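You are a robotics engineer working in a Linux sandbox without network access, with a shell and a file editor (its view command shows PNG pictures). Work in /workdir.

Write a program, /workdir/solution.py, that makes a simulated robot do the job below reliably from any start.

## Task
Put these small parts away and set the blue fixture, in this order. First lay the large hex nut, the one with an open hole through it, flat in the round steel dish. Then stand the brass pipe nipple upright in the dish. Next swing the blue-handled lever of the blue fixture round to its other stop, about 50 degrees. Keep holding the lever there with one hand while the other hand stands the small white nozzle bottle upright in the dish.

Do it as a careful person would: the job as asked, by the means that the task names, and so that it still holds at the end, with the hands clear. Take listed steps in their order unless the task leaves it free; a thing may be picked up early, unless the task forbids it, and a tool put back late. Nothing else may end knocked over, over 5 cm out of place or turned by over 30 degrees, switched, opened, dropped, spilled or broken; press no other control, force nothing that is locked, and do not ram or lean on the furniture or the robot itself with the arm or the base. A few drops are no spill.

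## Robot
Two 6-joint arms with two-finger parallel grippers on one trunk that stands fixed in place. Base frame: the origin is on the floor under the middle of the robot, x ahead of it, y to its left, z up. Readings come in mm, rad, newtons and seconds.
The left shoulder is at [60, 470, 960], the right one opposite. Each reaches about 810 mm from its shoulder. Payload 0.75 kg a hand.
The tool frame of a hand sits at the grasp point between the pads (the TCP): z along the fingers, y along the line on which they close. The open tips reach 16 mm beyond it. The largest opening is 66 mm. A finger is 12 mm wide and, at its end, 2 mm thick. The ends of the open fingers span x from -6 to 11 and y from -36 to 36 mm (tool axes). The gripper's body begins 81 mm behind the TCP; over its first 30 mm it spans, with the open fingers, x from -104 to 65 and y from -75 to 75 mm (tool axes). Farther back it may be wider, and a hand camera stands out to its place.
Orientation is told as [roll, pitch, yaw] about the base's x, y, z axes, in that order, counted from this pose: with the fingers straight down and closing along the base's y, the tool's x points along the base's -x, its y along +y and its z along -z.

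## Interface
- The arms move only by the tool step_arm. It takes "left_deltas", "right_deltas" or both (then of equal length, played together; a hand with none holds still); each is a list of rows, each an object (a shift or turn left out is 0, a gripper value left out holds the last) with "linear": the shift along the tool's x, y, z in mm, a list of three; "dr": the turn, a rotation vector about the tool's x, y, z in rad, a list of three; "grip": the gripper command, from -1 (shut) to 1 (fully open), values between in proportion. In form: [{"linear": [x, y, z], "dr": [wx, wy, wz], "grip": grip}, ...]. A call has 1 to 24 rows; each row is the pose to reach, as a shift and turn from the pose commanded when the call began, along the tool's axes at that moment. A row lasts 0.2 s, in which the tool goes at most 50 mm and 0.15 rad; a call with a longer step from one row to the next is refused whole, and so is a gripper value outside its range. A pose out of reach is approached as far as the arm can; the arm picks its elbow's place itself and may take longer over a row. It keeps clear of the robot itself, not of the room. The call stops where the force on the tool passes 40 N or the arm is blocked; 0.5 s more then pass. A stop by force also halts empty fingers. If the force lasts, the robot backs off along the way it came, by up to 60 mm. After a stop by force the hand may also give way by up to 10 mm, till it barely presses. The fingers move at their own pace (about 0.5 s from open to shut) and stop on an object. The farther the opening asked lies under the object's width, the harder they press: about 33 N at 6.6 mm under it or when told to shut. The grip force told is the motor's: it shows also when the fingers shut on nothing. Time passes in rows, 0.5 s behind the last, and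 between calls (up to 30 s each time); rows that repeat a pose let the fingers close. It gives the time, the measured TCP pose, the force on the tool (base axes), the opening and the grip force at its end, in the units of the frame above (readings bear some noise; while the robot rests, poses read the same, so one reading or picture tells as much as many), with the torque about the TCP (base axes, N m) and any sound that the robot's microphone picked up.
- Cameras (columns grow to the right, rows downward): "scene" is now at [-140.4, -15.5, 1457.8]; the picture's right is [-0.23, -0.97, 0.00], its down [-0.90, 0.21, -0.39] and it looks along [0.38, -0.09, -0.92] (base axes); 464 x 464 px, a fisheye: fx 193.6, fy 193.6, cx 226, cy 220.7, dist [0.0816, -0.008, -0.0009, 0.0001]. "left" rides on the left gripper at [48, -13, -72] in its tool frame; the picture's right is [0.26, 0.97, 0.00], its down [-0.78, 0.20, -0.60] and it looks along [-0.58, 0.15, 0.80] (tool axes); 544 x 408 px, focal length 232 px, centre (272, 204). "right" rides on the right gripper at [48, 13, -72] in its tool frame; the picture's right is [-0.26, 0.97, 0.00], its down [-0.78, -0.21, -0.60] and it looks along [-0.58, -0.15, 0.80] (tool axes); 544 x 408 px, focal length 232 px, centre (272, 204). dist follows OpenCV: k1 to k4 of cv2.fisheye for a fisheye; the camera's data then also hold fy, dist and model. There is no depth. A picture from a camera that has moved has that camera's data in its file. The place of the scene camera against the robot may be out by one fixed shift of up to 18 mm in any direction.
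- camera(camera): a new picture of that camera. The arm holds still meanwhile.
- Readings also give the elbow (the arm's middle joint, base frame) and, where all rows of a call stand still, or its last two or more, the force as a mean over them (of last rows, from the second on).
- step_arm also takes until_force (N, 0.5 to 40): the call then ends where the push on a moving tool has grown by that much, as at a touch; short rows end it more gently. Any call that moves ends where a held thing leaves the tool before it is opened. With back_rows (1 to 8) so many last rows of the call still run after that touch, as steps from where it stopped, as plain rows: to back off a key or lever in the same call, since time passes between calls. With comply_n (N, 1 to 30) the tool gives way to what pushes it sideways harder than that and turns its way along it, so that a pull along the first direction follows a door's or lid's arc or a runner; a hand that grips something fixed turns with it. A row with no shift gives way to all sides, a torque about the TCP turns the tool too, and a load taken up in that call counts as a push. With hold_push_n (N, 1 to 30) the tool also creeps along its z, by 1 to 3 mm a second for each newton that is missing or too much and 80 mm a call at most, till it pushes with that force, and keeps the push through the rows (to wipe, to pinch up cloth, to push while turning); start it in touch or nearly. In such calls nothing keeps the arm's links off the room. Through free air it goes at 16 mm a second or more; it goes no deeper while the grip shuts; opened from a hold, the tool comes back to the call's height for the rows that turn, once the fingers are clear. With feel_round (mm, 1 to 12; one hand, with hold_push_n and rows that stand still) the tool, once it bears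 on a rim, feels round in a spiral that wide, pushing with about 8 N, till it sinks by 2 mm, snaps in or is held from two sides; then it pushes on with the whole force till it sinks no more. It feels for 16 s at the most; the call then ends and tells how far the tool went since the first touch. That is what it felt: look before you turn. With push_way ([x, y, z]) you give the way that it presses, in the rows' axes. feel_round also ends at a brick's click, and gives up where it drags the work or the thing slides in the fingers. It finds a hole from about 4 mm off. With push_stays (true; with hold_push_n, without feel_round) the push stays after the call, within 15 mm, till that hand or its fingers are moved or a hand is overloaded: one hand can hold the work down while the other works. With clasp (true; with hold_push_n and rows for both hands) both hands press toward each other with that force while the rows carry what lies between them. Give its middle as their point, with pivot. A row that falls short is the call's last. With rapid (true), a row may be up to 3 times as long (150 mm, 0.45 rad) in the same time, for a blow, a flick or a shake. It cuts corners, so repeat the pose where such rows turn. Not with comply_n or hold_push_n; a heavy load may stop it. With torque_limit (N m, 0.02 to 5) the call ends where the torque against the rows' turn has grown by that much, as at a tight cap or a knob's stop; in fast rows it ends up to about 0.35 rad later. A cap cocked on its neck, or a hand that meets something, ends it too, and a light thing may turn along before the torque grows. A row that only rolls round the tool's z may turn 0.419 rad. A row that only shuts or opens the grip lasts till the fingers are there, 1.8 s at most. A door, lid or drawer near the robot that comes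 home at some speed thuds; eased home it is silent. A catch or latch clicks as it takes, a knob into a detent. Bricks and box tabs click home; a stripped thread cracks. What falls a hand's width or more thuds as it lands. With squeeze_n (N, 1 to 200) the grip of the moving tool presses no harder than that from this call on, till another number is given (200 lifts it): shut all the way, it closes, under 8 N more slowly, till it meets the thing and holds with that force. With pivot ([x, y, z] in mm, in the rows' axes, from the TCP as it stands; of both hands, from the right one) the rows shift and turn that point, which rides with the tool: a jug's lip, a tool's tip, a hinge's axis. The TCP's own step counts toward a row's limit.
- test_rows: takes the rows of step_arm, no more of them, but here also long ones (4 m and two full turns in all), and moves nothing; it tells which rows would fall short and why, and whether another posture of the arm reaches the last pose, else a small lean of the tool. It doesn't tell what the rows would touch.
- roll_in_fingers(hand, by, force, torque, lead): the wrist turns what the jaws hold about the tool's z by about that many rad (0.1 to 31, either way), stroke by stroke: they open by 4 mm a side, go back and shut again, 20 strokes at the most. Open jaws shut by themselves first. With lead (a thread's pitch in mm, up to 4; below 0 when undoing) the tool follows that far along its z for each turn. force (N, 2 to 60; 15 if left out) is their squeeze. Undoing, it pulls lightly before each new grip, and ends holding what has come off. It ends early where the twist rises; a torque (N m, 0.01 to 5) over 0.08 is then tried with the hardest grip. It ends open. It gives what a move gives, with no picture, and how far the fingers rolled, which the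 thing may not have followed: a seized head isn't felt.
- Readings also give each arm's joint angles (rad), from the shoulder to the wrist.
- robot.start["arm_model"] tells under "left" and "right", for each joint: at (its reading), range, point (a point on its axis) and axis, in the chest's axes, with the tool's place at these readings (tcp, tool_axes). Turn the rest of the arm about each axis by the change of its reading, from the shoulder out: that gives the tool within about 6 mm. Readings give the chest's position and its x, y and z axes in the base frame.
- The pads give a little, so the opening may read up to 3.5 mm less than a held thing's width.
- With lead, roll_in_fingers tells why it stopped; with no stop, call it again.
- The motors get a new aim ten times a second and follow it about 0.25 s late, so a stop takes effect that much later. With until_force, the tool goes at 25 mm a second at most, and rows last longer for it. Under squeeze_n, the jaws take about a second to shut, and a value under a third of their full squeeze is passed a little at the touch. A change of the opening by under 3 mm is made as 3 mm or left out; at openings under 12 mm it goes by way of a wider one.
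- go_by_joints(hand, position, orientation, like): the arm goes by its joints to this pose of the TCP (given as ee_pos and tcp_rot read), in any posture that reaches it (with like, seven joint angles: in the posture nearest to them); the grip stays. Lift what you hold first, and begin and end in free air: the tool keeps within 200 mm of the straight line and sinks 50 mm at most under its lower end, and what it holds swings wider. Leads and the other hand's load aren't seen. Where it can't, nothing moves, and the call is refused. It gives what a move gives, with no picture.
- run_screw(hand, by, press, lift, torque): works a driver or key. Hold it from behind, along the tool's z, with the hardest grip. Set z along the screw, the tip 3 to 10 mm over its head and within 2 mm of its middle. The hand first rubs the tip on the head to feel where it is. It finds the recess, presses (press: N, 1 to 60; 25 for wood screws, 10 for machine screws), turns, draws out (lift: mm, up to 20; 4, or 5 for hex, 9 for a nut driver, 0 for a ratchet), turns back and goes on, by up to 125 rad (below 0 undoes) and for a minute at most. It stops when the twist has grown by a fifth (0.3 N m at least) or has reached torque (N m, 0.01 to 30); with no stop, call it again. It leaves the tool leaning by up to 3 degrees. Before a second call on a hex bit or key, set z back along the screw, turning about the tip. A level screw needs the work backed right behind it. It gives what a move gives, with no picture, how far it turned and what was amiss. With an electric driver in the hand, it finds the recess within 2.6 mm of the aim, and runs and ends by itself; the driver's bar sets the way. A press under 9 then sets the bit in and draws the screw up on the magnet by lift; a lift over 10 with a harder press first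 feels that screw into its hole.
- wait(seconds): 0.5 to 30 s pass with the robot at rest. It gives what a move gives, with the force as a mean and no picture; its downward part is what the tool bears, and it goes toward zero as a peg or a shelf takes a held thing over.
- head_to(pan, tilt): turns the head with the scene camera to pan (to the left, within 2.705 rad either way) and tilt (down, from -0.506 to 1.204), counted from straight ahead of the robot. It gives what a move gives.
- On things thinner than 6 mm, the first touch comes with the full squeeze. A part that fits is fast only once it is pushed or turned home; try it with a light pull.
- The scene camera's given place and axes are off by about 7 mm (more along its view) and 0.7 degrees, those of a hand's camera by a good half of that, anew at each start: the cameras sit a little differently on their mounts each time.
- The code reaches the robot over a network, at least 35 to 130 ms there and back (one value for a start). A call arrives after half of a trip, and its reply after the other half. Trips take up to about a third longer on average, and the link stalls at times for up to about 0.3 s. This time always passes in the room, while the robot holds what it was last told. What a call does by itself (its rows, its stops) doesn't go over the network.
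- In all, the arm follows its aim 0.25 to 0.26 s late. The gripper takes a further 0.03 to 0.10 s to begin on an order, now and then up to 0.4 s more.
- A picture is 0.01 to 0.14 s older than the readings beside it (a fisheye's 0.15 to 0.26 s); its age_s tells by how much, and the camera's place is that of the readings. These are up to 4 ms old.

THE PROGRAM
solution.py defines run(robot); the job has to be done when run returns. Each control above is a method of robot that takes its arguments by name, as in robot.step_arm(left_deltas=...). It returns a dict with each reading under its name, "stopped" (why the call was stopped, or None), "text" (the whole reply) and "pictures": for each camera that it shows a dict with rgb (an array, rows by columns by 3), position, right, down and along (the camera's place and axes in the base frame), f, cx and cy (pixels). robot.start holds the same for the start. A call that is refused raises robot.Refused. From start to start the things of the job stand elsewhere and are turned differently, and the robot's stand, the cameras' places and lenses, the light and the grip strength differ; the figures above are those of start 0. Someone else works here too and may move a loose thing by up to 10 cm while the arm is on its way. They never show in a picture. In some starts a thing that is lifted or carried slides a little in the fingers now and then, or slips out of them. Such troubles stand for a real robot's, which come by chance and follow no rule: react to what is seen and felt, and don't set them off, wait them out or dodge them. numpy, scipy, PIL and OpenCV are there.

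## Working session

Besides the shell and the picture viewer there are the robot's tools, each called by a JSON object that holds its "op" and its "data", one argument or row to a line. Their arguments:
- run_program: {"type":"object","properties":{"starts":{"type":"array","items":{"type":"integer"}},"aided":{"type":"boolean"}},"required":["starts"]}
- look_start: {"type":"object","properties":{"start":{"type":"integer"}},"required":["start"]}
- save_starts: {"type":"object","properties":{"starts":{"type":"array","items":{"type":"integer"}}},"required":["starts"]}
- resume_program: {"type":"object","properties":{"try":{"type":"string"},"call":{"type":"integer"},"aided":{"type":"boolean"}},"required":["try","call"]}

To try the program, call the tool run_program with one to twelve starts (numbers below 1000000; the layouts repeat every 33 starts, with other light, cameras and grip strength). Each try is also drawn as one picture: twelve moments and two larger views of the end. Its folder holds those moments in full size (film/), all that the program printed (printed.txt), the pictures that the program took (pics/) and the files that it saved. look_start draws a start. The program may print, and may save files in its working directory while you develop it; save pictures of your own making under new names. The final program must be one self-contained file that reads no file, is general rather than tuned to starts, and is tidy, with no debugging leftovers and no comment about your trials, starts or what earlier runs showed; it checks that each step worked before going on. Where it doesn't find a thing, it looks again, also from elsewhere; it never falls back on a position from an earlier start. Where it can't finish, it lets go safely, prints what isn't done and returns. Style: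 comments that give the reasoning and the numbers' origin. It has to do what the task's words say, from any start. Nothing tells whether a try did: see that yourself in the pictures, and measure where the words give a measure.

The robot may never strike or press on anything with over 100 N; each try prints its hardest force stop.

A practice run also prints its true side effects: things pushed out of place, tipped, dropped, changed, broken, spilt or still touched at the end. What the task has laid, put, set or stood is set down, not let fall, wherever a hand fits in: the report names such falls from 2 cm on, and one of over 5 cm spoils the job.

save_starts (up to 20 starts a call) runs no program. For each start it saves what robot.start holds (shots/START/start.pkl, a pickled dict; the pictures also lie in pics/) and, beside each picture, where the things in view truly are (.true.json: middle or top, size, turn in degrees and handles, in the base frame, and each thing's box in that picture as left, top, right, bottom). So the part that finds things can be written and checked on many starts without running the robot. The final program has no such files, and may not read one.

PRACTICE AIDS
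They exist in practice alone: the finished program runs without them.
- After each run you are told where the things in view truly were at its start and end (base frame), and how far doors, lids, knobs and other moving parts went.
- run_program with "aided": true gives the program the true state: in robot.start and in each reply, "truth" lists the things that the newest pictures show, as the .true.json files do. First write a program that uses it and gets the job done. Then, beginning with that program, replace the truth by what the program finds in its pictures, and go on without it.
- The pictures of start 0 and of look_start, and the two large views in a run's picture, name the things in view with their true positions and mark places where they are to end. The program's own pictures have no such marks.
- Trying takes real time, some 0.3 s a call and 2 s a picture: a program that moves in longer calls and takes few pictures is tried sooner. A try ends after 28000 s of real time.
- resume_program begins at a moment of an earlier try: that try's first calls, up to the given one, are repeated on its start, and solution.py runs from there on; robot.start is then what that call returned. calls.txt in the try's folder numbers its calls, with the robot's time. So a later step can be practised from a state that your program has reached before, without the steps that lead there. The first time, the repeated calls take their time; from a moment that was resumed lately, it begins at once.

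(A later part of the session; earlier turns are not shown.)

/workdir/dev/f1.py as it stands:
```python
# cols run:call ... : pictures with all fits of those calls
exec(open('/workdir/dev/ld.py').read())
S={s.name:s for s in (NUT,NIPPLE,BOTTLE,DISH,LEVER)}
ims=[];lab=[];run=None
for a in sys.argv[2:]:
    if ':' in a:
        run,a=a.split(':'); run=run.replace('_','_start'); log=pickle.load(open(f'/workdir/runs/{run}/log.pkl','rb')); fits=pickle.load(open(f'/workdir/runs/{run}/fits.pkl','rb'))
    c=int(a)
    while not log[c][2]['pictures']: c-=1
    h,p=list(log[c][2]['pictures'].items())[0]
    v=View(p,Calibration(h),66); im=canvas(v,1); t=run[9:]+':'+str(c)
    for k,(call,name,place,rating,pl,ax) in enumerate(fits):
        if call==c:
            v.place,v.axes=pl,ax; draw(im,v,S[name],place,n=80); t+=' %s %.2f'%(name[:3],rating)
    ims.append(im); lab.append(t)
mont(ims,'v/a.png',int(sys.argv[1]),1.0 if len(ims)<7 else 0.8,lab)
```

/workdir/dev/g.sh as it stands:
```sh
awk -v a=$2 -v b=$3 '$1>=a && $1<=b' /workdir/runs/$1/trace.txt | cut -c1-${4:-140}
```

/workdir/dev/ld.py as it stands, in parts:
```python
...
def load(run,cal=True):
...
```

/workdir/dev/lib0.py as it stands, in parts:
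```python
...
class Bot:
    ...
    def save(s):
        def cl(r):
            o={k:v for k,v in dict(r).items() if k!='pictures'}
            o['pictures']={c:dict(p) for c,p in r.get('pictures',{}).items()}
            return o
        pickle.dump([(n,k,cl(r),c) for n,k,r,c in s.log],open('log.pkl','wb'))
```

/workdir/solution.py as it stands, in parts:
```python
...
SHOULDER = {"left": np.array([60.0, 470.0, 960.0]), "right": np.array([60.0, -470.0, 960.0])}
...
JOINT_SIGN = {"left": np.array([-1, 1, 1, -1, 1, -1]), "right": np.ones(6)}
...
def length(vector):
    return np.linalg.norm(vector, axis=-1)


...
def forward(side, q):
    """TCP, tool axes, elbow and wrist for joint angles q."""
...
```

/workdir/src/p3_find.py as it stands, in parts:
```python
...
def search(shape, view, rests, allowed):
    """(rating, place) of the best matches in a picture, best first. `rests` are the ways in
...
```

View /workdir/v/a.png

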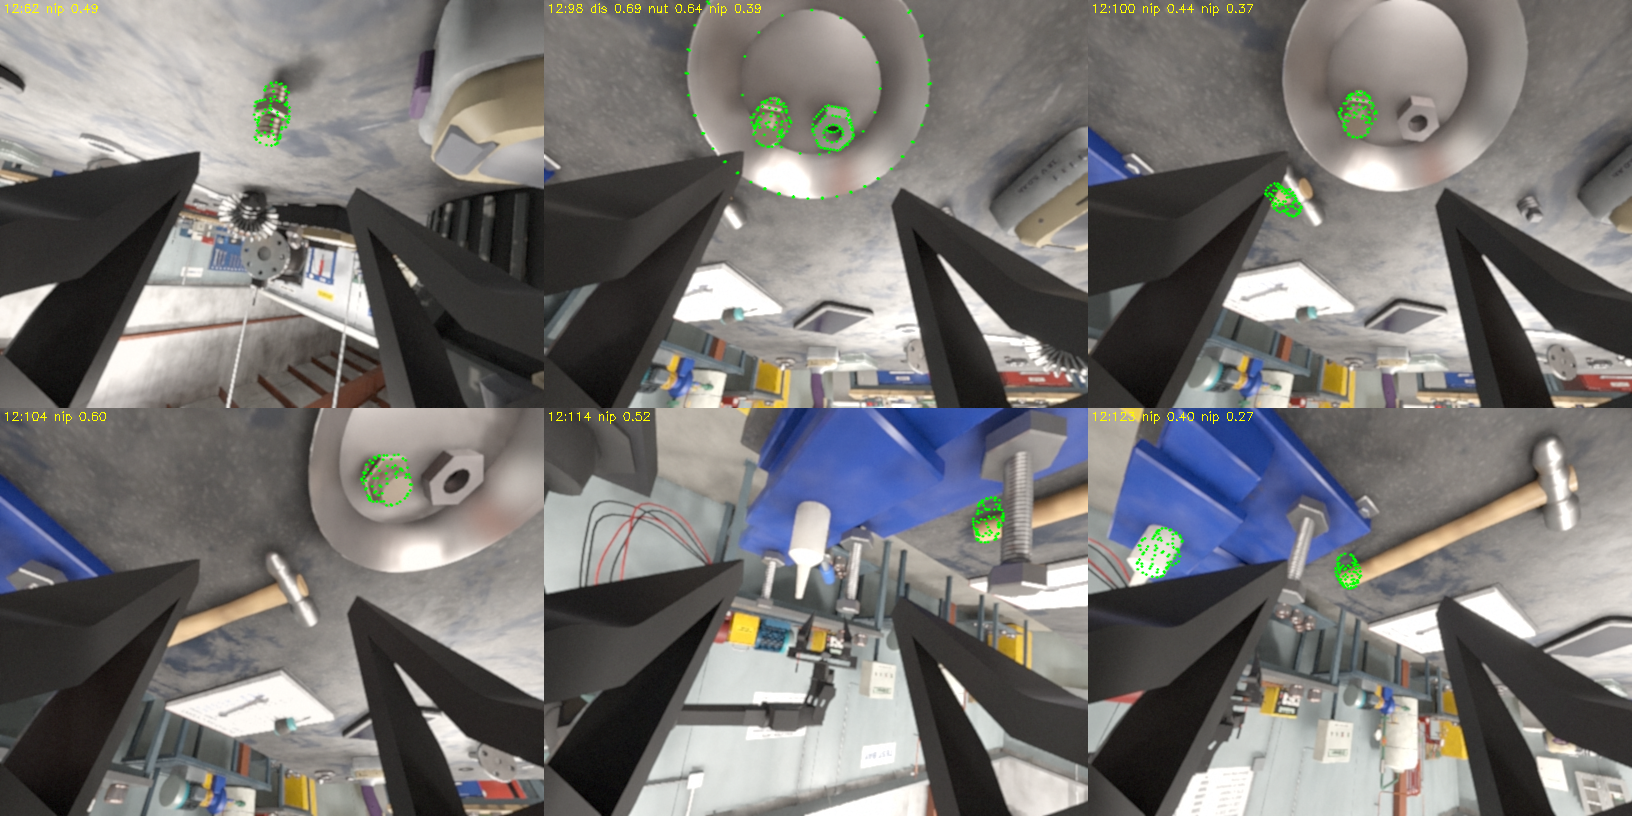

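```bash
cd /workdir; python3 - <<'E'
from PIL import Image
import pickle,numpy as np
log=pickle.load(open('runs/014_start23/log.pkl','rb'))
a=[Image.open(p).convert('RGB') for p in ['runs/014_start23/film/10_239s.png','runs/014_start23/film/11_271s.png']]
for c in (104,120,146,147,148,150):
    p=log[c][2]['pictures']
    print(c,log[c][0],list(p))
    if 'right' in p: a.append(Image.fromarray(np.asarray(p['right']['rgb'],np.uint8)))
print([i.size for i in a])
W=max(i.size[0] for i in a);H=max(i.size[1] for i in a)
m=Image.new('RGB',(2*W,((len(a)+1)//2)*H))
for k,i in enumerate(a): m.paste(i,((k%2)*W,(k//2)*H))
m.save('v/a.png')
print(log[148][2]['text'][:900])
E
```

```text
104 camera ['right']
120 step_arm []
146 step_arm []
147 step_arm []
148 step_arm []
150 camera ['right']
[(640, 400), (640, 400), (544, 408), (544, 408)]
t: 268.6
left_ee_pos: [446.7, 224.2, 1014.3]
left_tcp_rot: [0.042, -0.126, -0.593]
left_force: [-6.4, 5.2, -4.3]
left_torque: [-0.29, -0.27, -0.07]
left_width: 65.5
left_gripper_force: 0.0
left_joint angles: [0.583, 0.258, 0.0, 1.389, -0.042, 1.37, -0.002]
left_elbow: [171.9, 395.9, 1235.0]
right_ee_pos: [639.3, -318.6, 901.8]
right_tcp_rot: [0.054, -0.276, -0.021]
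right_force: [-1.3, -0.4, 2.3]
right_torque: [-0.22, 0.37, 0.03]
right_width: 52.2
right_gripper_force: 0.0
right_joint angles: [0.264, 0.745, 0.0, 0.979, -0.028, 1.138, 0.284]
right_elbow: [298.9, -404.9, 1139.9]
right joints allow a turn about the tool's z of: [2.793, -3.316]
chest position: [0.2, -0.1, 960.1]
chest axes: [[1.0, 0.0, 0.0], [0.0, 1.0, 0.0], [0.0, 0.0, 1.0]]
head pan, tilt: [-0.298, 0.998]
stops so far: 1, the hardest at 40 N
stopped in row 5 (right hand): the force on the tool passed its limit at 40 N (the re
```

View /workdir/v/a.png

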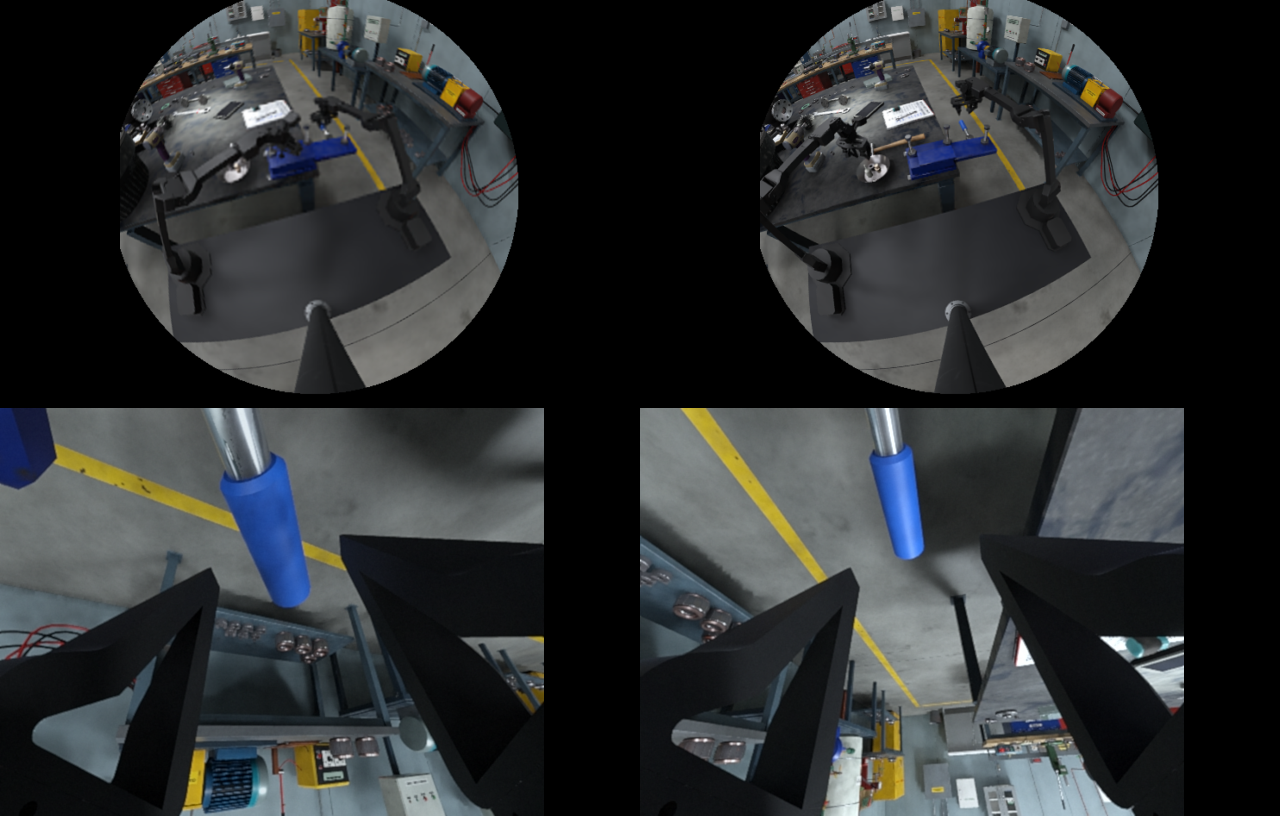

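```bash
cd /workdir; for r in runs/01[34]_start*; do python3 - $r <<'E'
import sys,re
L=open(sys.argv[1]+'/trace.txt').read().split('\n')
P=[l for l in L if 'PIVOT' in l]; S=[l for l in L if 'SWUNG' in l]
az=[float(re.search(r'\] (-?[\d.]+) ',l).group(1)) for l in P]
print(sys.argv[1][5:],az,'end-rest %.1f'%(az[-1]-az[0]),'end-2nd %.1f'%(az[-1]-az[1]),S[-1].split()[-1],'true',P[-1].split()[-1])
E
done; sh dev/g.sh 014_start64 50 100 150 | grep -v "track\|measure_hold\|  hold"
```

```text
013_start12 [-48.8, -48.8, -49.0, 1.5] end-rest 50.3 end-2nd 50.3 51.0 true 50.0
013_start15 [-48.3, -48.2, -48.3, 1.8] end-rest 50.1 end-2nd 50.0 50.4 true 50.0
013_start16 [-49.1, -48.1, -48.3, 1.7] end-rest 50.8 end-2nd 49.8 51.5 true 50.0
013_start17 [-50.1, -49.7, -49.9, 0.2] end-rest 50.3 end-2nd 49.9 51.2 true 50.0
013_start18 [-46.6, -47.2, -46.7, 3.5] end-rest 50.1 end-2nd 50.7 50.2 true 50.0
013_start25 [-50.6, -49.6, -50.2, -0.4] end-rest 50.2 end-2nd 49.2 50.9 true 50.0
013_start28 [-46.9, -47.3, -47.3, 3.0] end-rest 49.9 end-2nd 50.3 50.5 true 50.0
013_start31 [-48.9, -49.2, -49.0, 1.4] end-rest 50.3 end-2nd 50.6 50.6 true 50.0
014_start11 [-48.2, -48.7, -47.8, 1.5] end-rest 49.7 end-2nd 50.2 50.9 true 50.0
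014_start19 [-47.9, -48.1, -47.9, 2.0] end-rest 49.9 end-2nd 50.1 51.4 true 50.0
014_start23 [-50.3, -50.4, -49.8, -3.8] end-rest 46.5 end-2nd 46.6 52.0 true 46.1
014_start27 [-48.1, -48.5, -48.2, 2.0] end-rest 50.1 end-2nd 50.5 50.6 true 50.0
014_start30 [-48.8, -48.7, -48.8, 1.5] end-rest 50.3 end-2nd 50.2 51.1 true 50.0
014_start45 [-48.2, -48.4, -47.9, 1.5] end-rest 49.7 end-2nd 49.9 50.8 true 50.0
014_start64 [-47.9, -48.1, -47.6, 1.4] end-rest 49.3 end-2nd 49.5 50.4 true 50.0
014_start7 [-49.1, -48.9, -49.0, 0.8] end-rest 49.9 end-2nd 49.7 51.0 true 50.0
50 t86   move [410.5 204.5 1007.0 | -23 -6] err [-0.8  0.2  1.5] w 48.3
51 t88   grip left 66 -> 66.0 0.1
52 t91   move [351.6 215.5 1017.4 | -41 11] err [ 0.4  0.3 -0.3] w 66.0
53 t91 look_at [369.6 199.8 899.8] [352.0 215.8 1017.1 | -41 12]
54 t101   move [731.4 385.7 991.1 | -7 46] err [-0.6 -0.9 -9.7] w 66.0
55 t101 look_at [820.4 374.6 904. ] [730.8 384.8 981.4 | -7 45]
55 t101   match nipple upright 0.78 [821.9 373.8 904.4 | 0 0 21] true [819.0, 389.0, 903.0] y172.0 t0 
55 t101 GRASP nipple ('[816.0 374.8 927.8 | -9 57]', 20, 'cost 21.3', 'disp 10.6')
56 t105   move [724.6 389.3 987.2 | -9 57] err [ 0.1 -2.2 -3.4] w 66.0
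57 t107   grip left 51 -> 51.0 0.1
59 t109   move [779.6 381.0 952.3 | -9 57] err [-1.3 -1.4 -0.6] w 51.0
61 t112   move [816.8 375.1 928.1 | -9 57] err [-0.4 -1.9 -0.8] w 51.0
62 t112   settle left True [ 0.8 -1.8  1. ] lead [  1.7 -17.5  -9.9  18.5  -3.9  -7.4]
63 t114   grip left 0 -> 19.0 29.7
64 t115 STOP stopped in row 4 (left hand): the force on the tool passed its limit at 40 N (the readings are from after the stop); the commanded pose i
65 t116 STOP stopped in row 3 (left hand): the force on the tool passed its limit at 40 N (the readings are from after the stop); the commanded pose i
66 t117 STOP stopped in row 2 (left hand): the force on the tool passed its limit at 40 N (the readings are from after the stop); the commanded pose i
67 t119 STOP stopped in row 3 (left hand): the force on the tool passed its limit at 40 N (the readings are from after the stop); the commanded pose i
68 t120 STOP stopped in row 3 (left hand): the force on the tool passed its limit at 40 N (the readings are from after the stop); the commanded pose i
68 t120 SETBACK the left arm was stopped
70 t122 STOP stopped in row 3 (left hand): the force on the tool passed its limit at 40 N (the readings are from after the stop); the commanded pose i
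73 t132   move [360.1 166.2 984.9 | 45 58] err [-0.1 -0.7  5.6] w 19.0
75 t135   move [358.4 164.1 944.4 | 45 60] err [ 3.1 -1.2  2.3] w 19.0
76 t135 HOVER [359.1 164.9 930.2 | 45 60] cost 6.1
77 t136   move [359.1 164.9 929.2 | 45 60] err [-1.2  0.1  1.2] w 19.0
78 t137   push [ 0.4 -0.4  0.1] [358.3 164.6 930.4 | 45 60] [0.0, -4.3, 11.4]
80 t140   grip left 34 -> 34.0 0.1
81 t142   move [336.5 142.5 948.5 | 45 60] err [ 0.4  1.2 -3. ] w 34.0
82 t144   move [297.5 103.1 980.6 | 45 60] err [-0.5  0.4 -0.5] w 34.0
83 t145   grip left 66 -> 66.0 0.1
84 t152   move [350.1 213.1 1017.4 | -42 11] err [-0.6 -1.   5.4] w 66.0
85 t152 look_at [368.  197.3 899.8] [349.5 212.1 1022.8 | -42 13]
86 t154   grip right 52 -> 52.0 0.1
88 t155   sight_lever lever 0.61/0.91 [545.8 -421.0 896.6 | -48 90 0] d [ 0.4 -0.   0.4] true [527.0, -408.0, 896.0] y t 0.0
88 t155   lever 0.91 [545.9 -421.1 896.4 | -48 90 0]
88 t155 PIVOT [ 483.8 -351.9  896.5] -48.1 true [527.0, -408.0, 896.0] y t 0.0
90 t157   sight_lever lever 0.60/0.90 [544.7 -421.1 896.1 | -48 90 0] d [-1.2  0.  -0.2] true [527.0, -408.0, 896.0] y t 0.0
90 t157   lever 0.89 [544.8 -421.3 895.7 | -48 89 0]
90 t157 PIVOT [ 482.  -352.3  896.4] -47.6 true [527.0, -408.0, 896.0] y t 0.0
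91 t160   settle right True [ 1.  0. -1.] lead [  1.5 -15.5  -3.8 -14.7   4.1   0.9]
92 t163   grip right 0 -> 26.5 15.0
96 t176   push [ 2.1  6.  -2.1] [600.8 -363.9 899.9 | -4 19] [-23.0, -9.1, 1.5]
97 t177   push [ 1.7  3.2 -2. ] [601.2 -360.1 900.0 | -1 20] [-10.9, -5.4, 4.5]
98 t178   push [ 1.5  6.4 -2.3] [601.2 -353.1 899.7 | 2 19] [-25.4, -8.2, -0.8]
99 t179   push [ 1.2  3.6 -2.2] [601.2 -349.0 899.8 | 4 20] [-13.1, -7.1, 2.1]
100 t181   push [ 2.1  0.9 -2.5] [602.0 -347.6 899.5 | 6 20] [-14.8, -9.1, 2.1]
```

```bash
cd /workdir; python3 - <<'E'
import pickle,numpy as np,re,sys
sys.path.insert(0,'.')
import solution as S
log=pickle.load(open('runs/014_start64/log.pkl','rb'))
for c in range(59,74):
    n,k,r=log[c]
    q=np.array(r['left_joint angles'])[[0,1,3,4,5,6]]*S.JOINT_SIGN['left']
    w=S.forward('left',q)[3]
    print(c,n,len(k.get('left_deltas',[])),r['left_ee_pos'],'reach %.1f'%S.length(w-S.SHOULDER['left']),r['left_force'],re.findall('stops so far.*',r['text']),(r['stopped'] or '')[:16],(r['stopped'] or '')[140:330])
E
sh dev/g.sh 014_start7 95 135 150
```

```text
59 step_arm 6 [777.6, 383.1, 948.3] reach 565.6 [-29.9, 2.6, -0.5] []  
95 t169   push [ 1.5  4.3 -2.6] [596.9 -399.1 894.9 | 5 20] [-14.9, -3.9, 4.0]
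96 t170   push [ 1.9  0.3 -2.5] [597.3 -399.4 895.0 | 7 20] [-5.9, -8.4, 4.6]
98 t172   push [ 1.8  0.1 -3. ] [597.2 -399.9 894.4 | 6 20] [9.7, -1.4, -0.4]
98 t172 SWUNG 51.0
99 t175   move [313.2 -89.6 1080.5 | -66 46] err [-0.4 -1.4 -5.7] w 66.1
100 t175 look_at [ 350.1 -171.3  993.4] [312.8 -91.0 1074.8 | -66 46]
100 t175   match bottle upright 1.02 [343.2 -195.4 1000.9 | 0 0 0] true [340.0, -200.0, 1002.0] y90.0 t0 
100 t175 GRASP bottle ('[341.1 -190.3 1002.1 | -67 54]', 28, 'cost 3.7', 'disp 12.9')
101 t178   move [306.8 -107.6 1066.1 | -67 54] err [-1.6  0.8 -1.6] w 66.1
102 t179   grip left 48 -> 47.9 0.1
103 t179   track bottle 0.68/1.02 [343.9 -197.3 1000.1 | 0 0 0] d [ 0.7 -1.8 -0.9] true [340.0, -200.0, 1002.0] y90.0 t0 
104 t182   move [327.8 -158.3 1027.4 | -67 54] err [ 2.   0.8 -0.8] w 47.9
105 t182   track bottle 0.67/0.40 [344.4 -197.7 999.2 | 0 0 0] d [ 0.4 -0.4 -0.9] true [340.0, -200.0, 1002.0] y90.0 t0 
106 t184   move [342.3 -192.6 1000.4 | -67 54] err [ 1.4  1.1 -2.1] w 47.9
107 t184   track bottle 0.59/0.35 [344.4 -197.5 998.8 | 0 0 0] d [ 0.   0.2 -0.4] true [340.0, -200.0, 1002.0] y90.0 t0 
107 t184   settle left True [1.5 1.6 0.8] lead [ -0.3 -23.4 -19.9 -27.4   2.9  14.4]
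108 t186   grip left 0 -> 26.6 15.2
109 t188   move [339.2 -184.8 1017.8 | -67 54] err [-1.2 -2.1 -7.1] w 26.6
110 t188   measure_hold bottle 0.58/0.35 [341.7 -192.2 1011.5 | -68 2 68] d [1.1 0.8 0.3] true [337.0, -194.0, 1015.0] y90.0 t1 
110 t188   hold [-2.9  0.6  4.5] slant 55.7 tilt 53.7
112 t194   move [344.2 122.8 974.9 | -126 56] err [ 5.6 -0.5  7.3] w 26.6
113 t194   measure_hold bottle 0.48/0.29 [345.8 114.9 982.0 | -126 5 68] d [-1.4 -2.  -1.1] true [345.0, 115.0, 985.0] y31.0 t2 
113 t194   hold [-3.4  0.7  7.1] slant 60.2 tilt 55.0
113 t194   track dish 0.50/0.50 [362.4 95.0 898.3 | 0 0 0] d [ 2.2  0.4 -0.9] true [359.0, 91.0, 901.0] y-170.0 t0 
114 t197   move [347.8 125.2 933.4 | -126 60] err [ 2.6 -0.9  1.4] w 26.6
115 t197   measure_hold bottle 0.59/0.35 [346.9 117.6 935.3 | -126 -2 68] d [0.5 0.6 0.3] true [345.0, 117.0, 937.0] y32.0 t5 
115 t197   hold [-3.3  0.7  6.3] slant 57.9 tilt 60.0
115 t197   track dish 0.32/0.32 [364.0 94.5 897.9 | 0 0 0] d [ 1.6 -0.6 -0.5] true [359.0, 91.0, 901.0] y-170.0 t0 
115 t197 HOVER [348.8 124.0 918.9 | -126 58] cost 14.0
116 t198   move [348.8 124.0 917.9 | -126 58] err [-0.7  1.2  1.6] w 26.6
117 t199   push [-0.1 -0.5  0.2] [348.0 124.8 919.7 | -126 58] [9.2, -0.9, 11.5]
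119 t202   grip left 42 -> 41.6 0.0
120 t204   move [366.1 149.5 938.6 | -126 58] err [-1.7 -0.5 -0.3] w 41.6
121 t205   move [398.3 193.4 972.2 | -126 58] err [-0.3 -1.7  0.8] w 41.6
122 t207   grip left 66 -> 65.8 0.1
123 t214   move [349.0 113.0 1015.5 | -51 11] err [-3.1  1.2 -6.3] w 65.8
124 t214 look_at [364.   94.5 897.9] [345.9 114.2 1009.2 | -51 10]
124 t214   track dish 0.64/0.64 [358.0 100.4 899.3 | 0 0 0] d [-6.   5.9  1.5] true [357.0, 97.0, 901.0] y-167.0 t0 
124 t214   track nut 0.74/0.74 [388.2 103.1 890.2 | -18 0 93] d [ 0.1  0.3 -0.3] true [386.0, 100.0, 892.0] y-134.0 t0 
124 t214   track nipple 0.40/0.59 [349.1 70.8 907.4 | -25 0 24] d [ 1.3 -0.6  0.3] true [348.0, 66.0, 907.0] y-89.0 t0 
124 t214   track bottle 0.60/0.89 [338.7 122.6 920.8 | -126 0 68] d [ 0.3 -2.   0.1] true [337.0, 120.0, 921.0] y37.0 t0 
126 t217   grip right 52 -> 52.5 0.1
129 t220   sight_lever lever 0.62/0.93 [570.8 -400.9 893.6 | 1 89 0] d [ 0.3 -0.1  1.8] true [553.0, -397.0, 896.0] y t 50.0
129 t220   lever 0.92 [569.6 -400.7 895.7 | 0 90 0]
129 t220 PIVOT [ 477.8 -402.2  893.9] 0.8 true [553.0, -397.0, 896.0] y t 50.0Traceback (most recent call last):
  File "<stdin>", line 7, in <module>
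KeyError: 'left_joint angles'
```

```bash
cd /workdir; python3 - <<'E'
import pickle,numpy as np,re,sys
sys.path.insert(0,'.')
import solution as S
log=pickle.load(open('runs/014_start64/log.pkl','rb'))
for c in range(59,74):
    n,k,r=log[c]
    if n=='camera': continue
    q=np.array(r['left_joint angles'])[[0,1,3,4,5,6]]*S.JOINT_SIGN['left']
    w=S.forward('left',q)[3]
    print(c,len(k.get('left_deltas',[])),r['left_ee_pos'],'reach %.1f'%S.length(w-S.SHOULDER['left']),r['left_force'],re.findall('stops so far(.*)',r['text']),(r['stopped'] or '')[:16],(r['stopped'] or '')[170:330])
E
sh dev/g.sh 014_start23 52 92 150 | grep -v "^.* track\|measure_hold"
```

```text
59 6 [777.6, 383.1, 948.3] reach 565.6 [-29.9, 2.6, -0.5] []  
61 9 [815.9, 379.6, 923.7] reach 599.4 [-34.8, 4.5, -0.5] []  
63 4 [817.5, 379.4, 924.1] reach 599.9 [19.2, -1.5, 5.3] []  
64 4 [813.1, 381.4, 930.0] reach 597.0 [-34.6, 4.9, -1.9] [': 1, the hardest at 40 N'] stopped in row 4 
65 3 [812.7, 383.4, 938.1] reach 596.0 [-27.6, 4.3, -0.7] [': 2, the hardest at 40 N'] stopped in row 3 
66 2 [810.8, 383.3, 944.2] reach 594.9 [-32.3, 4.7, -2.5] [': 3, the hardest at 40 N'] stopped in row 2 
67 3 [808.4, 385.2, 939.1] reach 592.5 [-13.8, 2.4, 0.8] [': 4, the hardest at 40 N'] stopped in row 3 
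68 3 [806.7, 380.9, 942.2] reach 592.0 [-12.7, 1.2, 0.0] [': 5, the hardest at 40 N'] stopped in row 3 
69 1 [808.0, 382.6, 943.8] reach 592.0 [16.6, -2.5, 0.4] [': 5, the hardest at 40 N']  
70 9 [804.6, 384.3, 944.4] reach 587.9 [-35.8, 4.3, -2.6] [': 6, the hardest at 40 N'] stopped in row 3 
71 9 [769.4, 390.1, 970.1] reach 557.8 [32.0, -5.0, -2.1] [': 6, the hardest at 40 N']  
72 24 [401.6, 187.3, 1024.4] reach 470.9 [-7.5, 15.5, -2.1] [': 6, the hardest at 40 N']  
73 6 [366.6, 167.4, 999.1] reach 477.9 [1.6, -4.0, 6.5] [': 6, the hardest at 40 N']  
52 t90   grip left 66 -> 66.0 0.1
53 t94   move [445.3 217.6 1020.2 | -33 11] err [1.3 4.  1.1] w 66.0
54 t94 look_at [465.3 204.5 902.6] [446.7 221.6 1021.3 | -33 12]
55 t103   move [646.2 356.5 1015.1 | -11 29] err [ 2.2 -2.8 -4.5] w 66.0
56 t103 look_at [705.  345.1 905.4] [648.4 353.7 1010.6 | -10 29]
56 t103   match nipple upright 0.58 [705.4 340.5 906.8 | 0 0 34] true [691.0, 347.0, 903.0] y4.0 t0 
56 t103 GRASP nipple ('[702.9 341.0 932.0 | -11 34]', 20, 'cost 0.0', 'disp 0.8')
57 t107   move [641.9 352.9 1022.7 | -11 34] err [-1.8 -1.1 -1.9] w 66.0
58 t109   grip left 51 -> 51.1 0.1
60 t111   move [678.5 346.2 968.9 | -11 34] err [-0.7 -1.6  0.7] w 51.1
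62 t113   move [703.3 341.0 932.4 | -11 34] err [ 0.1 -0.4 -0.2] w 51.1
63 t113   settle left True [0.7 0.1 1.1] lead [ -4.5 -12.7  -8.3  22.    3.9 -11.1]
64 t115   grip left 0 -> 15.4 27.1
65 t117   move [697.7 341.5 953.8 | -11 34] err [ -1.4   1.6 -10.3] w 15.4
66 t117   hold [14.5  0.7 21.1] slant 35.1 tilt 33.1
67 t119 STOP stopped in row 6 (left hand): the held thing left the tool; the commanded pose is now the measured one
67 t119 SETBACK the nipple slipped out of the fingers
69 t122   grip left 50 -> 49.5 0.1
70 t125   move [603.9 363.6 1016.5 | -11 17] err [ 2.3  0.8 14.8] w 49.5
71 t125 look_at [640.2 356.5 897. ] [606.2 364.4 1031.3 | -11 19]
71 t125   match nipple upright 0.30 [616.4 190.0 906.7 | 0 0 20] true [614.0, 390.0, 893.0] y44.0 t90 
71 t125   match nipple lying 0.55 [626.5 385.1 897.0 | 133 90 0] true [614.0, 390.0, 893.0] y44.0 t90 
72 t132   move [556.7 395.6 1000.2 | -9 34] err [-1.1 -0.1  2.1] w 49.5
73 t132 look_at [626.5 385.1 897. ] [555.6 395.5 1002.3 | -9 35]
73 t132   find nipple 0.40/0.59 [627.5 385.7 897.2 | 129 94 0] d [1.1 0.6 0.2] true [614.0, 390.0, 893.0] y44.0 t90 
73 t132 GRASP nipple ('[624.5 389.4 905.4 | -51 49]', 27, 'cost 6.8', 'disp 10.7')
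74 t141   move [572.2 453.5 978.0 | -51 49] err [-0.3 -0.6  2.5] w 49.5
75 t142   grip left 51 -> 49.5 0.1
77 t145   move [604.6 407.0 935.8 | -45 49] err [ 0.9 -0.7 -0.9] w 49.5
79 t147   move [627.9 383.5 906.7 | -46 49] err [ 2.3 -0.3  3.2] w 49.5
80 t147   settle left True [-2.6  1.4 -0.7] lead [ 0.1 -7.8  4.6  6.  -4.7 -2.1]
81 t149   grip left 0 -> 27.8 27.1
82 t150   move [623.0 388.4 926.2 | -45 49] err [-0.2  3.  -4.4] w 27.8
83 t150   hold [7.6 1.3 5.6] slant -44.4 tilt 48.5
86 t164   move [470.2 190.2 961.9 | 55 -44] err [ 0.4 -0.4  1. ] w 27.8
87 t164   hold [7.6 1.3 5.6] slant -44.4 tilt -43.6
88 t166   move [463.6 186.4 921.8 | 55 -44] err [0.6 0.  0.6] w 27.8
89 t166   hold [7.6 1.3 5.6] slant -44.4 tilt -43.8
89 t166 HOVER [464.4 186.8 907.6 | 55 -44] cost 7.6
90 t167   move [464.4 186.8 906.6 | 55 -44] err [0.8 0.7 1.6] w 27.8
91 t168   push [-0.3 -0.5 -0. ] [464.9 187.0 908.2 | 55 -45] [6.2, 0.2, 11.0]
```

```bash
cd /workdir; grep -h "grip left 0" runs/01[234]_start*/trace.txt | awk '{print $7}' | sort -n | tr '\n' ' '; echo; sh dev/g.sh 014_start23 58 67 150 | grep  "track\|measure_hold";  python3 dev/f1.py 3 014_23:56 61 63 66; sh dev/g.sh 014_start30 33 48 130
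```

```text
15.4 16.6 18.7 19.0 19.0 19.1 19.1 19.2 19.2 19.2 19.3 19.4 19.4 19.5 19.6 19.6 19.7 19.7 19.8 20.0 20.2 25.9 26.6 26.6 26.6 26.6 26.6 26.7 26.7 26.7 26.7 26.7 26.7 26.7 26.8 26.8 26.8 26.8 26.9 26.9 26.9 26.9 26.9 26.9 27.0 27.0 27.8 29.4 32.5 32.5 32.5 32.6 33.1 33.1 33.1 33.1 33.1 33.2 33.2 33.2 33.2 33.2 33.2 33.2 33.2 33.2 33.3 33.3 33.3 33.3 33.4 
59 t109   track nipple 0.40/0.59 [706.0 340.8 906.6 | 0 0 34] d [ 0.6  0.3 -0.2] true [691.0, 347.0, 903.0] y4.0 t0 
61 t111   track nipple 0.37/0.55 [705.8 340.5 907.3 | 0 0 36] d [-0.2 -0.3  0.7] true [691.0, 347.0, 903.0] y4.0 t0 
63 t113   track nipple 0.33/0.49 [705.8 340.0 908.4 | 0 0 35] d [-0.  -0.5  1.1] true [691.0, 347.0, 903.0] y4.0 t0 
66 t117   measure_hold nipple 0.26/0.39 [700.6 346.0 907.0 | -11 5 51] d [-0.4  1.8  0.3] true [675.0, 355.0, 914.0] y17.0 t2 
33 t61   track nut 0.65/0.65 [660.4 367.5 887.2 | 0 0 -19] d [ 0.4 -0.1 -0.6] true [654.0, 360.0, 888.0] y-109.0 t0 
34 t63   move [645.0 364.6 944.5 | 11 20] err [-1.   0.3 -4. ] w 57.0
35 t63   track nut 0.72/0.72 [660.0 367.5 887.4 | 0 0 -19] d [-0.4  0.   0.2] true [654.0, 360.0, 888.0] y-109.0 t0 
36 t66   move [659.7 367.5 902.4 | 11 20] err [2.  1.5 2.5] w 57.0
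37 t66   track nut 0.72/0.72 [659.8 367.6 887.4 | 0 0 -19] d [-0.1  0.1 -0.1] true [654.0, 360.0, 888.0] y-109.0 t0 
38 t68   settle left True [-0.6  0.4 -2.2] lead [ -0.3 -21.    0.9 -16.   -3.8   8.6]
39 t70   grip left 0 -> 33.2 32.7
40 t72 STOP stopped in row 4 (left hand): the held thing left the tool; the commanded pose is now the measured one
40 t72 SETBACK the nut slipped out of the fingers
42 t75   grip left 50 -> 49.9 0.0
44 t80   move [606.7 369.4 1011.1 | -10 23] err [-0.2 -0.9  4.7] w 49.9
45 t80 look_at [654.6 360.5 896. ] [606.5 368.5 1015.8 | -11 24]
45 t80   match nut upright 0.67 [655.7 361.3 888.6 | 0 0 -18] true [650.0, 354.0, 888.0] y-109.0 t0 
45 t80 GRASP nut ('[655.5 361.2 903.6 | 12 20]', 32, 'cost 4.6', 'disp 5.1')
46 t84   move [618.5 353.6 1006.9 | 12 20] err [-0.1  0.9 -0.3] w 49.9
47 t87   grip left 57 -> 56.9 0.0
48 t87   track nut 0.66/0.66 [656.5 361.2 887.8 | 0 0 -18] d [ 0.8 -0.1 -0.8] true [650.0, 354.0, 888.0] y-109.0 t0 
```

View /workdir/v/a.png

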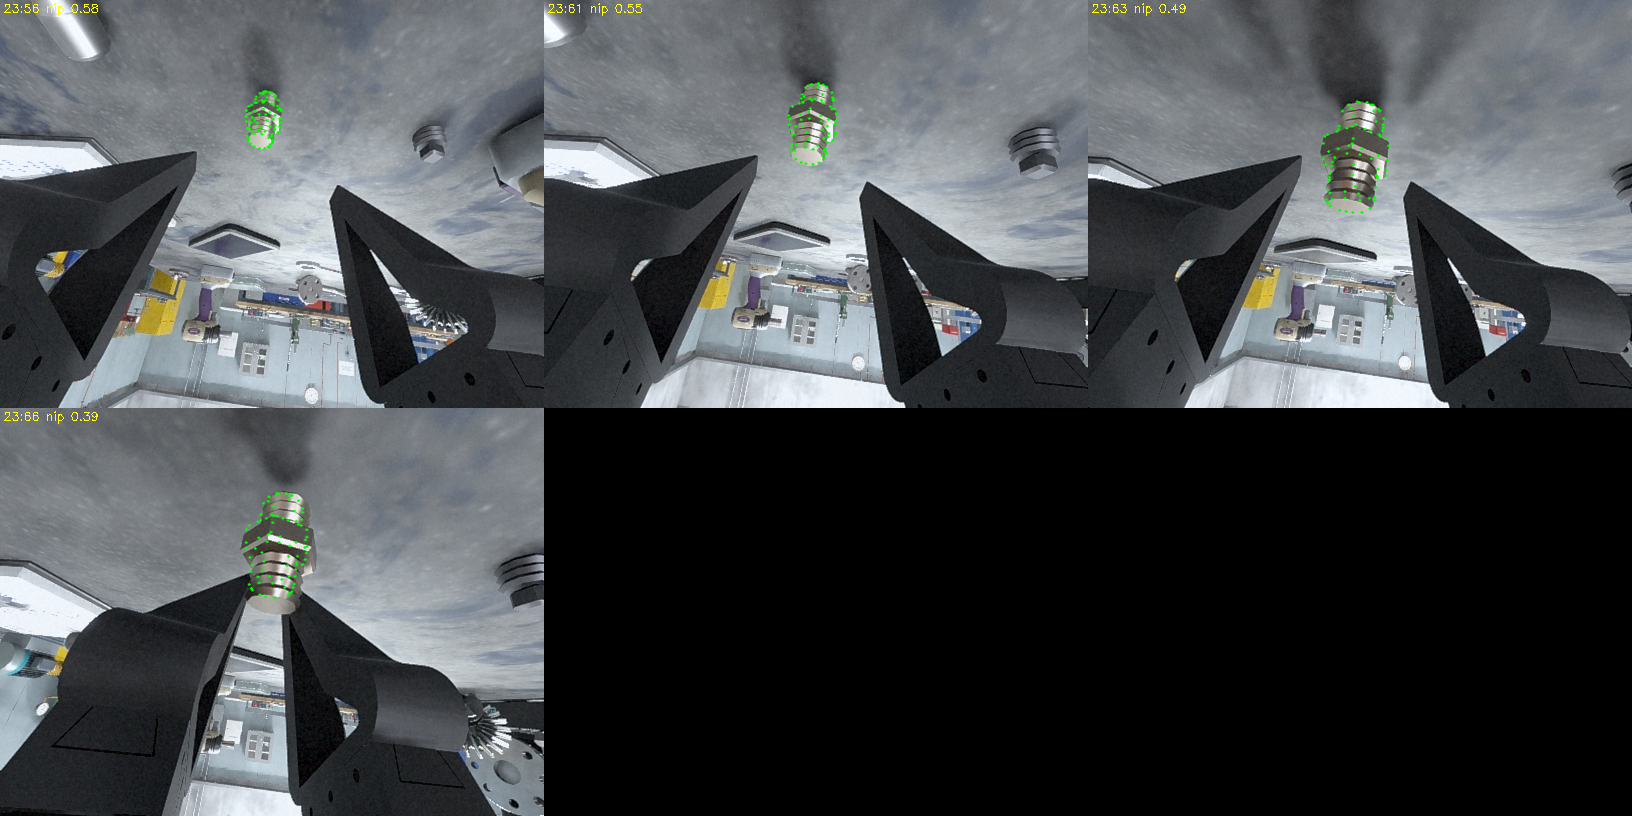

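```bash
cd /workdir; cat dev/s1.py; grep -h SURVEY runs/01[34]_start*/trace.txt | cut -c1-110; grep -B8 -A4 "grip left 0 -> 16.6" runs/01[234]_start*/trace.txt | cut -c1-170
```

```text
# dataset of true/false candidates with their views
exec(open('/workdir/dev/ld.py').read())
def views_of(run):
    log=pickle.load(open(f'/workdir/runs/{run}/log.pkl','rb'))
    C=Calibration('left'); V=[]; last=log[0][2]; T={}
    for i,(n,k,r) in enumerate(log):
        if 'left_width' in r: last=r
        for t in r.get('truth') or []: T[t['name'].split()[-1]]=t
        if n=='camera' and 'left' in r['pictures']:
            v=View(r['pictures']['left'],C,last['left_width']); v.call=i; v.truth=dict(T); v.seen={t['name'].split()[-1] for t in r.get('truth') or []}; V.append(v)
    C.find_mount(V[:5])
    for v in V[:7]: C.add(v)
    for v in V: v.update()
    return C,V
if __name__=='__main__' and len(sys.argv)>1:
  for run in sys.argv[1:]:
    C,V=views_of(run); out=[]
    cand=[v for v in V[5:] if v.opening>50]
    if run!='013_start12': cand=cand[::2]
    for v in cand:
        for sh in (NIPPLE,NUT):
            for rests in (sh.upright,sh.lying)[:2 if sh is NIPPLE else 1]:
                for r,p in search(sh,v,rests(C.level),lambda p:(length(p-v.place)<330)&(p[:,0]<870)&(p[:,0]>270))[:3]:
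                    t=v.truth.get(sh.name); d=length(p[:2]-t['centre'][:2]) if t else 999
                    out.append((v.call,sh.name,rests.__name__,r,p,d))
        v.fields={}
    pickle.dump(out,open(f'/workdir/dev/cand_{run}.pkl','wb')); print(run,len(out),flush=True)
28 t47 SURVEY ('left', array([-0. , -0.1, -0.1, -4. , -0.1, -1.8]), np.float64(880.2), array([ 2.8, -2.8,  6.2
28 t46 SURVEY ('left', array([-0. ,  0.3, -0.4, -1.2,  1.4,  3.6]), np.float64(878.1), array([-6. ,  1.2,  0.8
32 t48 SURVEY ('left', array([ 0. , -0.1,  0.3,  2.9, -0.2, -2.5]), np.float64(878.4), array([-4.5, -0.2,  4.8
28 t48 SURVEY ('left', array([-0. ,  0.1, -0.4, -1.2,  1.3,  2.7]), np.float64(881.0), array([3.8, 0.5, 0.2]),
28 t46 SURVEY ('left', array([-0. , -0.1,  0.1, -0. ,  0. ,  0.3]), np.float64(880.5), array([-1.5,  7.2,  7. 
28 t48 SURVEY ('left', array([ 0. , -0.1, -0.1,  0.3,  0.4,  4.1]), np.float64(881.0), array([-4.2, -1.2,  2.8
28 t47 SURVEY ('left', array([-0. ,  0.1,  0.1,  2.7, -2.3, -1.7]), np.float64(879.3), array([-1. , -2. ,  1.8
28 t48 SURVEY ('left', array([-0. , -0.1, -0. , -3.3, -0.8, -0.1]), np.float64(880.4), array([-2.5,  2.5,  5.5
28 t48 SURVEY ('left', array([-0. , -0. ,  0.4,  2.8,  0.8, -0.6]), np.float64(877.7), array([ 4.8, -0.8,  0.8
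45 t78 SURVEY ('left', array([-0. , -0.1,  0.2, -4. , -0.1, -0.1]), np.float64(879.2), array([ 0. , -2.2, -2.8
28 t49 SURVEY ('left', array([ 0. , -1.3,  0.8, -2. , -3.4, -0.4]), np.float64(883.5), array([ 9. ,  0.8, -5. 
28 t46 SURVEY ('left', array([-0. ,  0. , -0.2, -0.5,  1.6, -1.9]), np.float64(881.8), array([-1.8,  3.5,  2.2
28 t48 SURVEY ('left', array([ 0. , -0. ,  0.4,  1.7, -2. , -1.6]), np.float64(880.0), array([-3. , -1.8,  8.5
28 t46 SURVEY ('left', array([ 0. , -0. , -0.3, -3.9, -0. , -1.9]), np.float64(880.3), array([-2. , -2. ,  5.5
28 t48 SURVEY ('left', array([-0. , -0.2,  0. , -3.3, -0.8, -0. ]), np.float64(881.6), array([-0.2, -1.8, -3. 
28 t47 SURVEY ('left', array([ 0. ,  0.3,  0. ,  1.5,  0.2, -1.8]), np.float64(878.4), array([-1.8,  0.8,  1.5
runs/012_start13/trace.txt-59 t108   move [706.3 443.9 995.4 | -2 52] err [-0.8 -1.1 -8.4] w 66.0
runs/012_start13/trace.txt-60 t110   grip left 51 -> 51.0 0.1
runs/012_start13/trace.txt-61 t110   track nipple 0.54/0.81 [799.6 441.7 903.1 | 0 0 42] d [1.9 0.3 0. ] true [797.0, 445.0, 903.0] y-109.0 t0 
runs/012_start13/trace.txt-62 t112   move [759.2 444.2 955.0 | -3 52] err [-0.6 -0.4  3.7] w 51.0
runs/012_start13/trace.txt-63 t112   track nipple 0.53/0.80 [799.6 441.7 903.1 | 0 0 40] d [-0. -0.  0.] true [797.0, 445.0, 903.0] y-109.0 t0 
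runs/012_start13/trace.txt-64 t114   move [794.4 442.1 927.1 | -5 52] err [ 0.2 -0.7 -1.8] w 51.0
runs/012_start13/trace.txt-65 t114   track nipple 0.40/0.60 [800.1 441.5 902.6 | 0 0 40] d [ 0.5 -0.2 -0.5] true [797.0, 445.0, 903.0] y-109.0 t0 
runs/012_start13/trace.txt-65 t114   settle left 1.4 [ 1.2 -0.5  0.6] lead [ -3.6 -19.   -2.8  15.2  -8.1   5.9]
runs/012_start13/trace.txt:66 t116   grip left 0 -> 16.6 33.1
runs/012_start13/trace.txt-67 t118   move [794.9 441.9 944.5 | -5 52] err [-0.2 -0.1 -9.9] w 16.6
runs/012_start13/trace.txt-68 t118   measure_hold nipple 0.32/0.37 [798.1 441.2 909.3 | -5 -3 45] d [-1.4 -1.1  1.4] true [787.0, 445.0, 912.0] y-151.0 t1 
runs/012_start13/trace.txt-68 t118   hold [17.9  0.3 18.4] slant 47.7 tilt 50.9
runs/012_start13/trace.txt-70 t127   move [343.6 165.7 986.2 | -17 48] err [-1.7 -4.4 15. ] w 16.4
```

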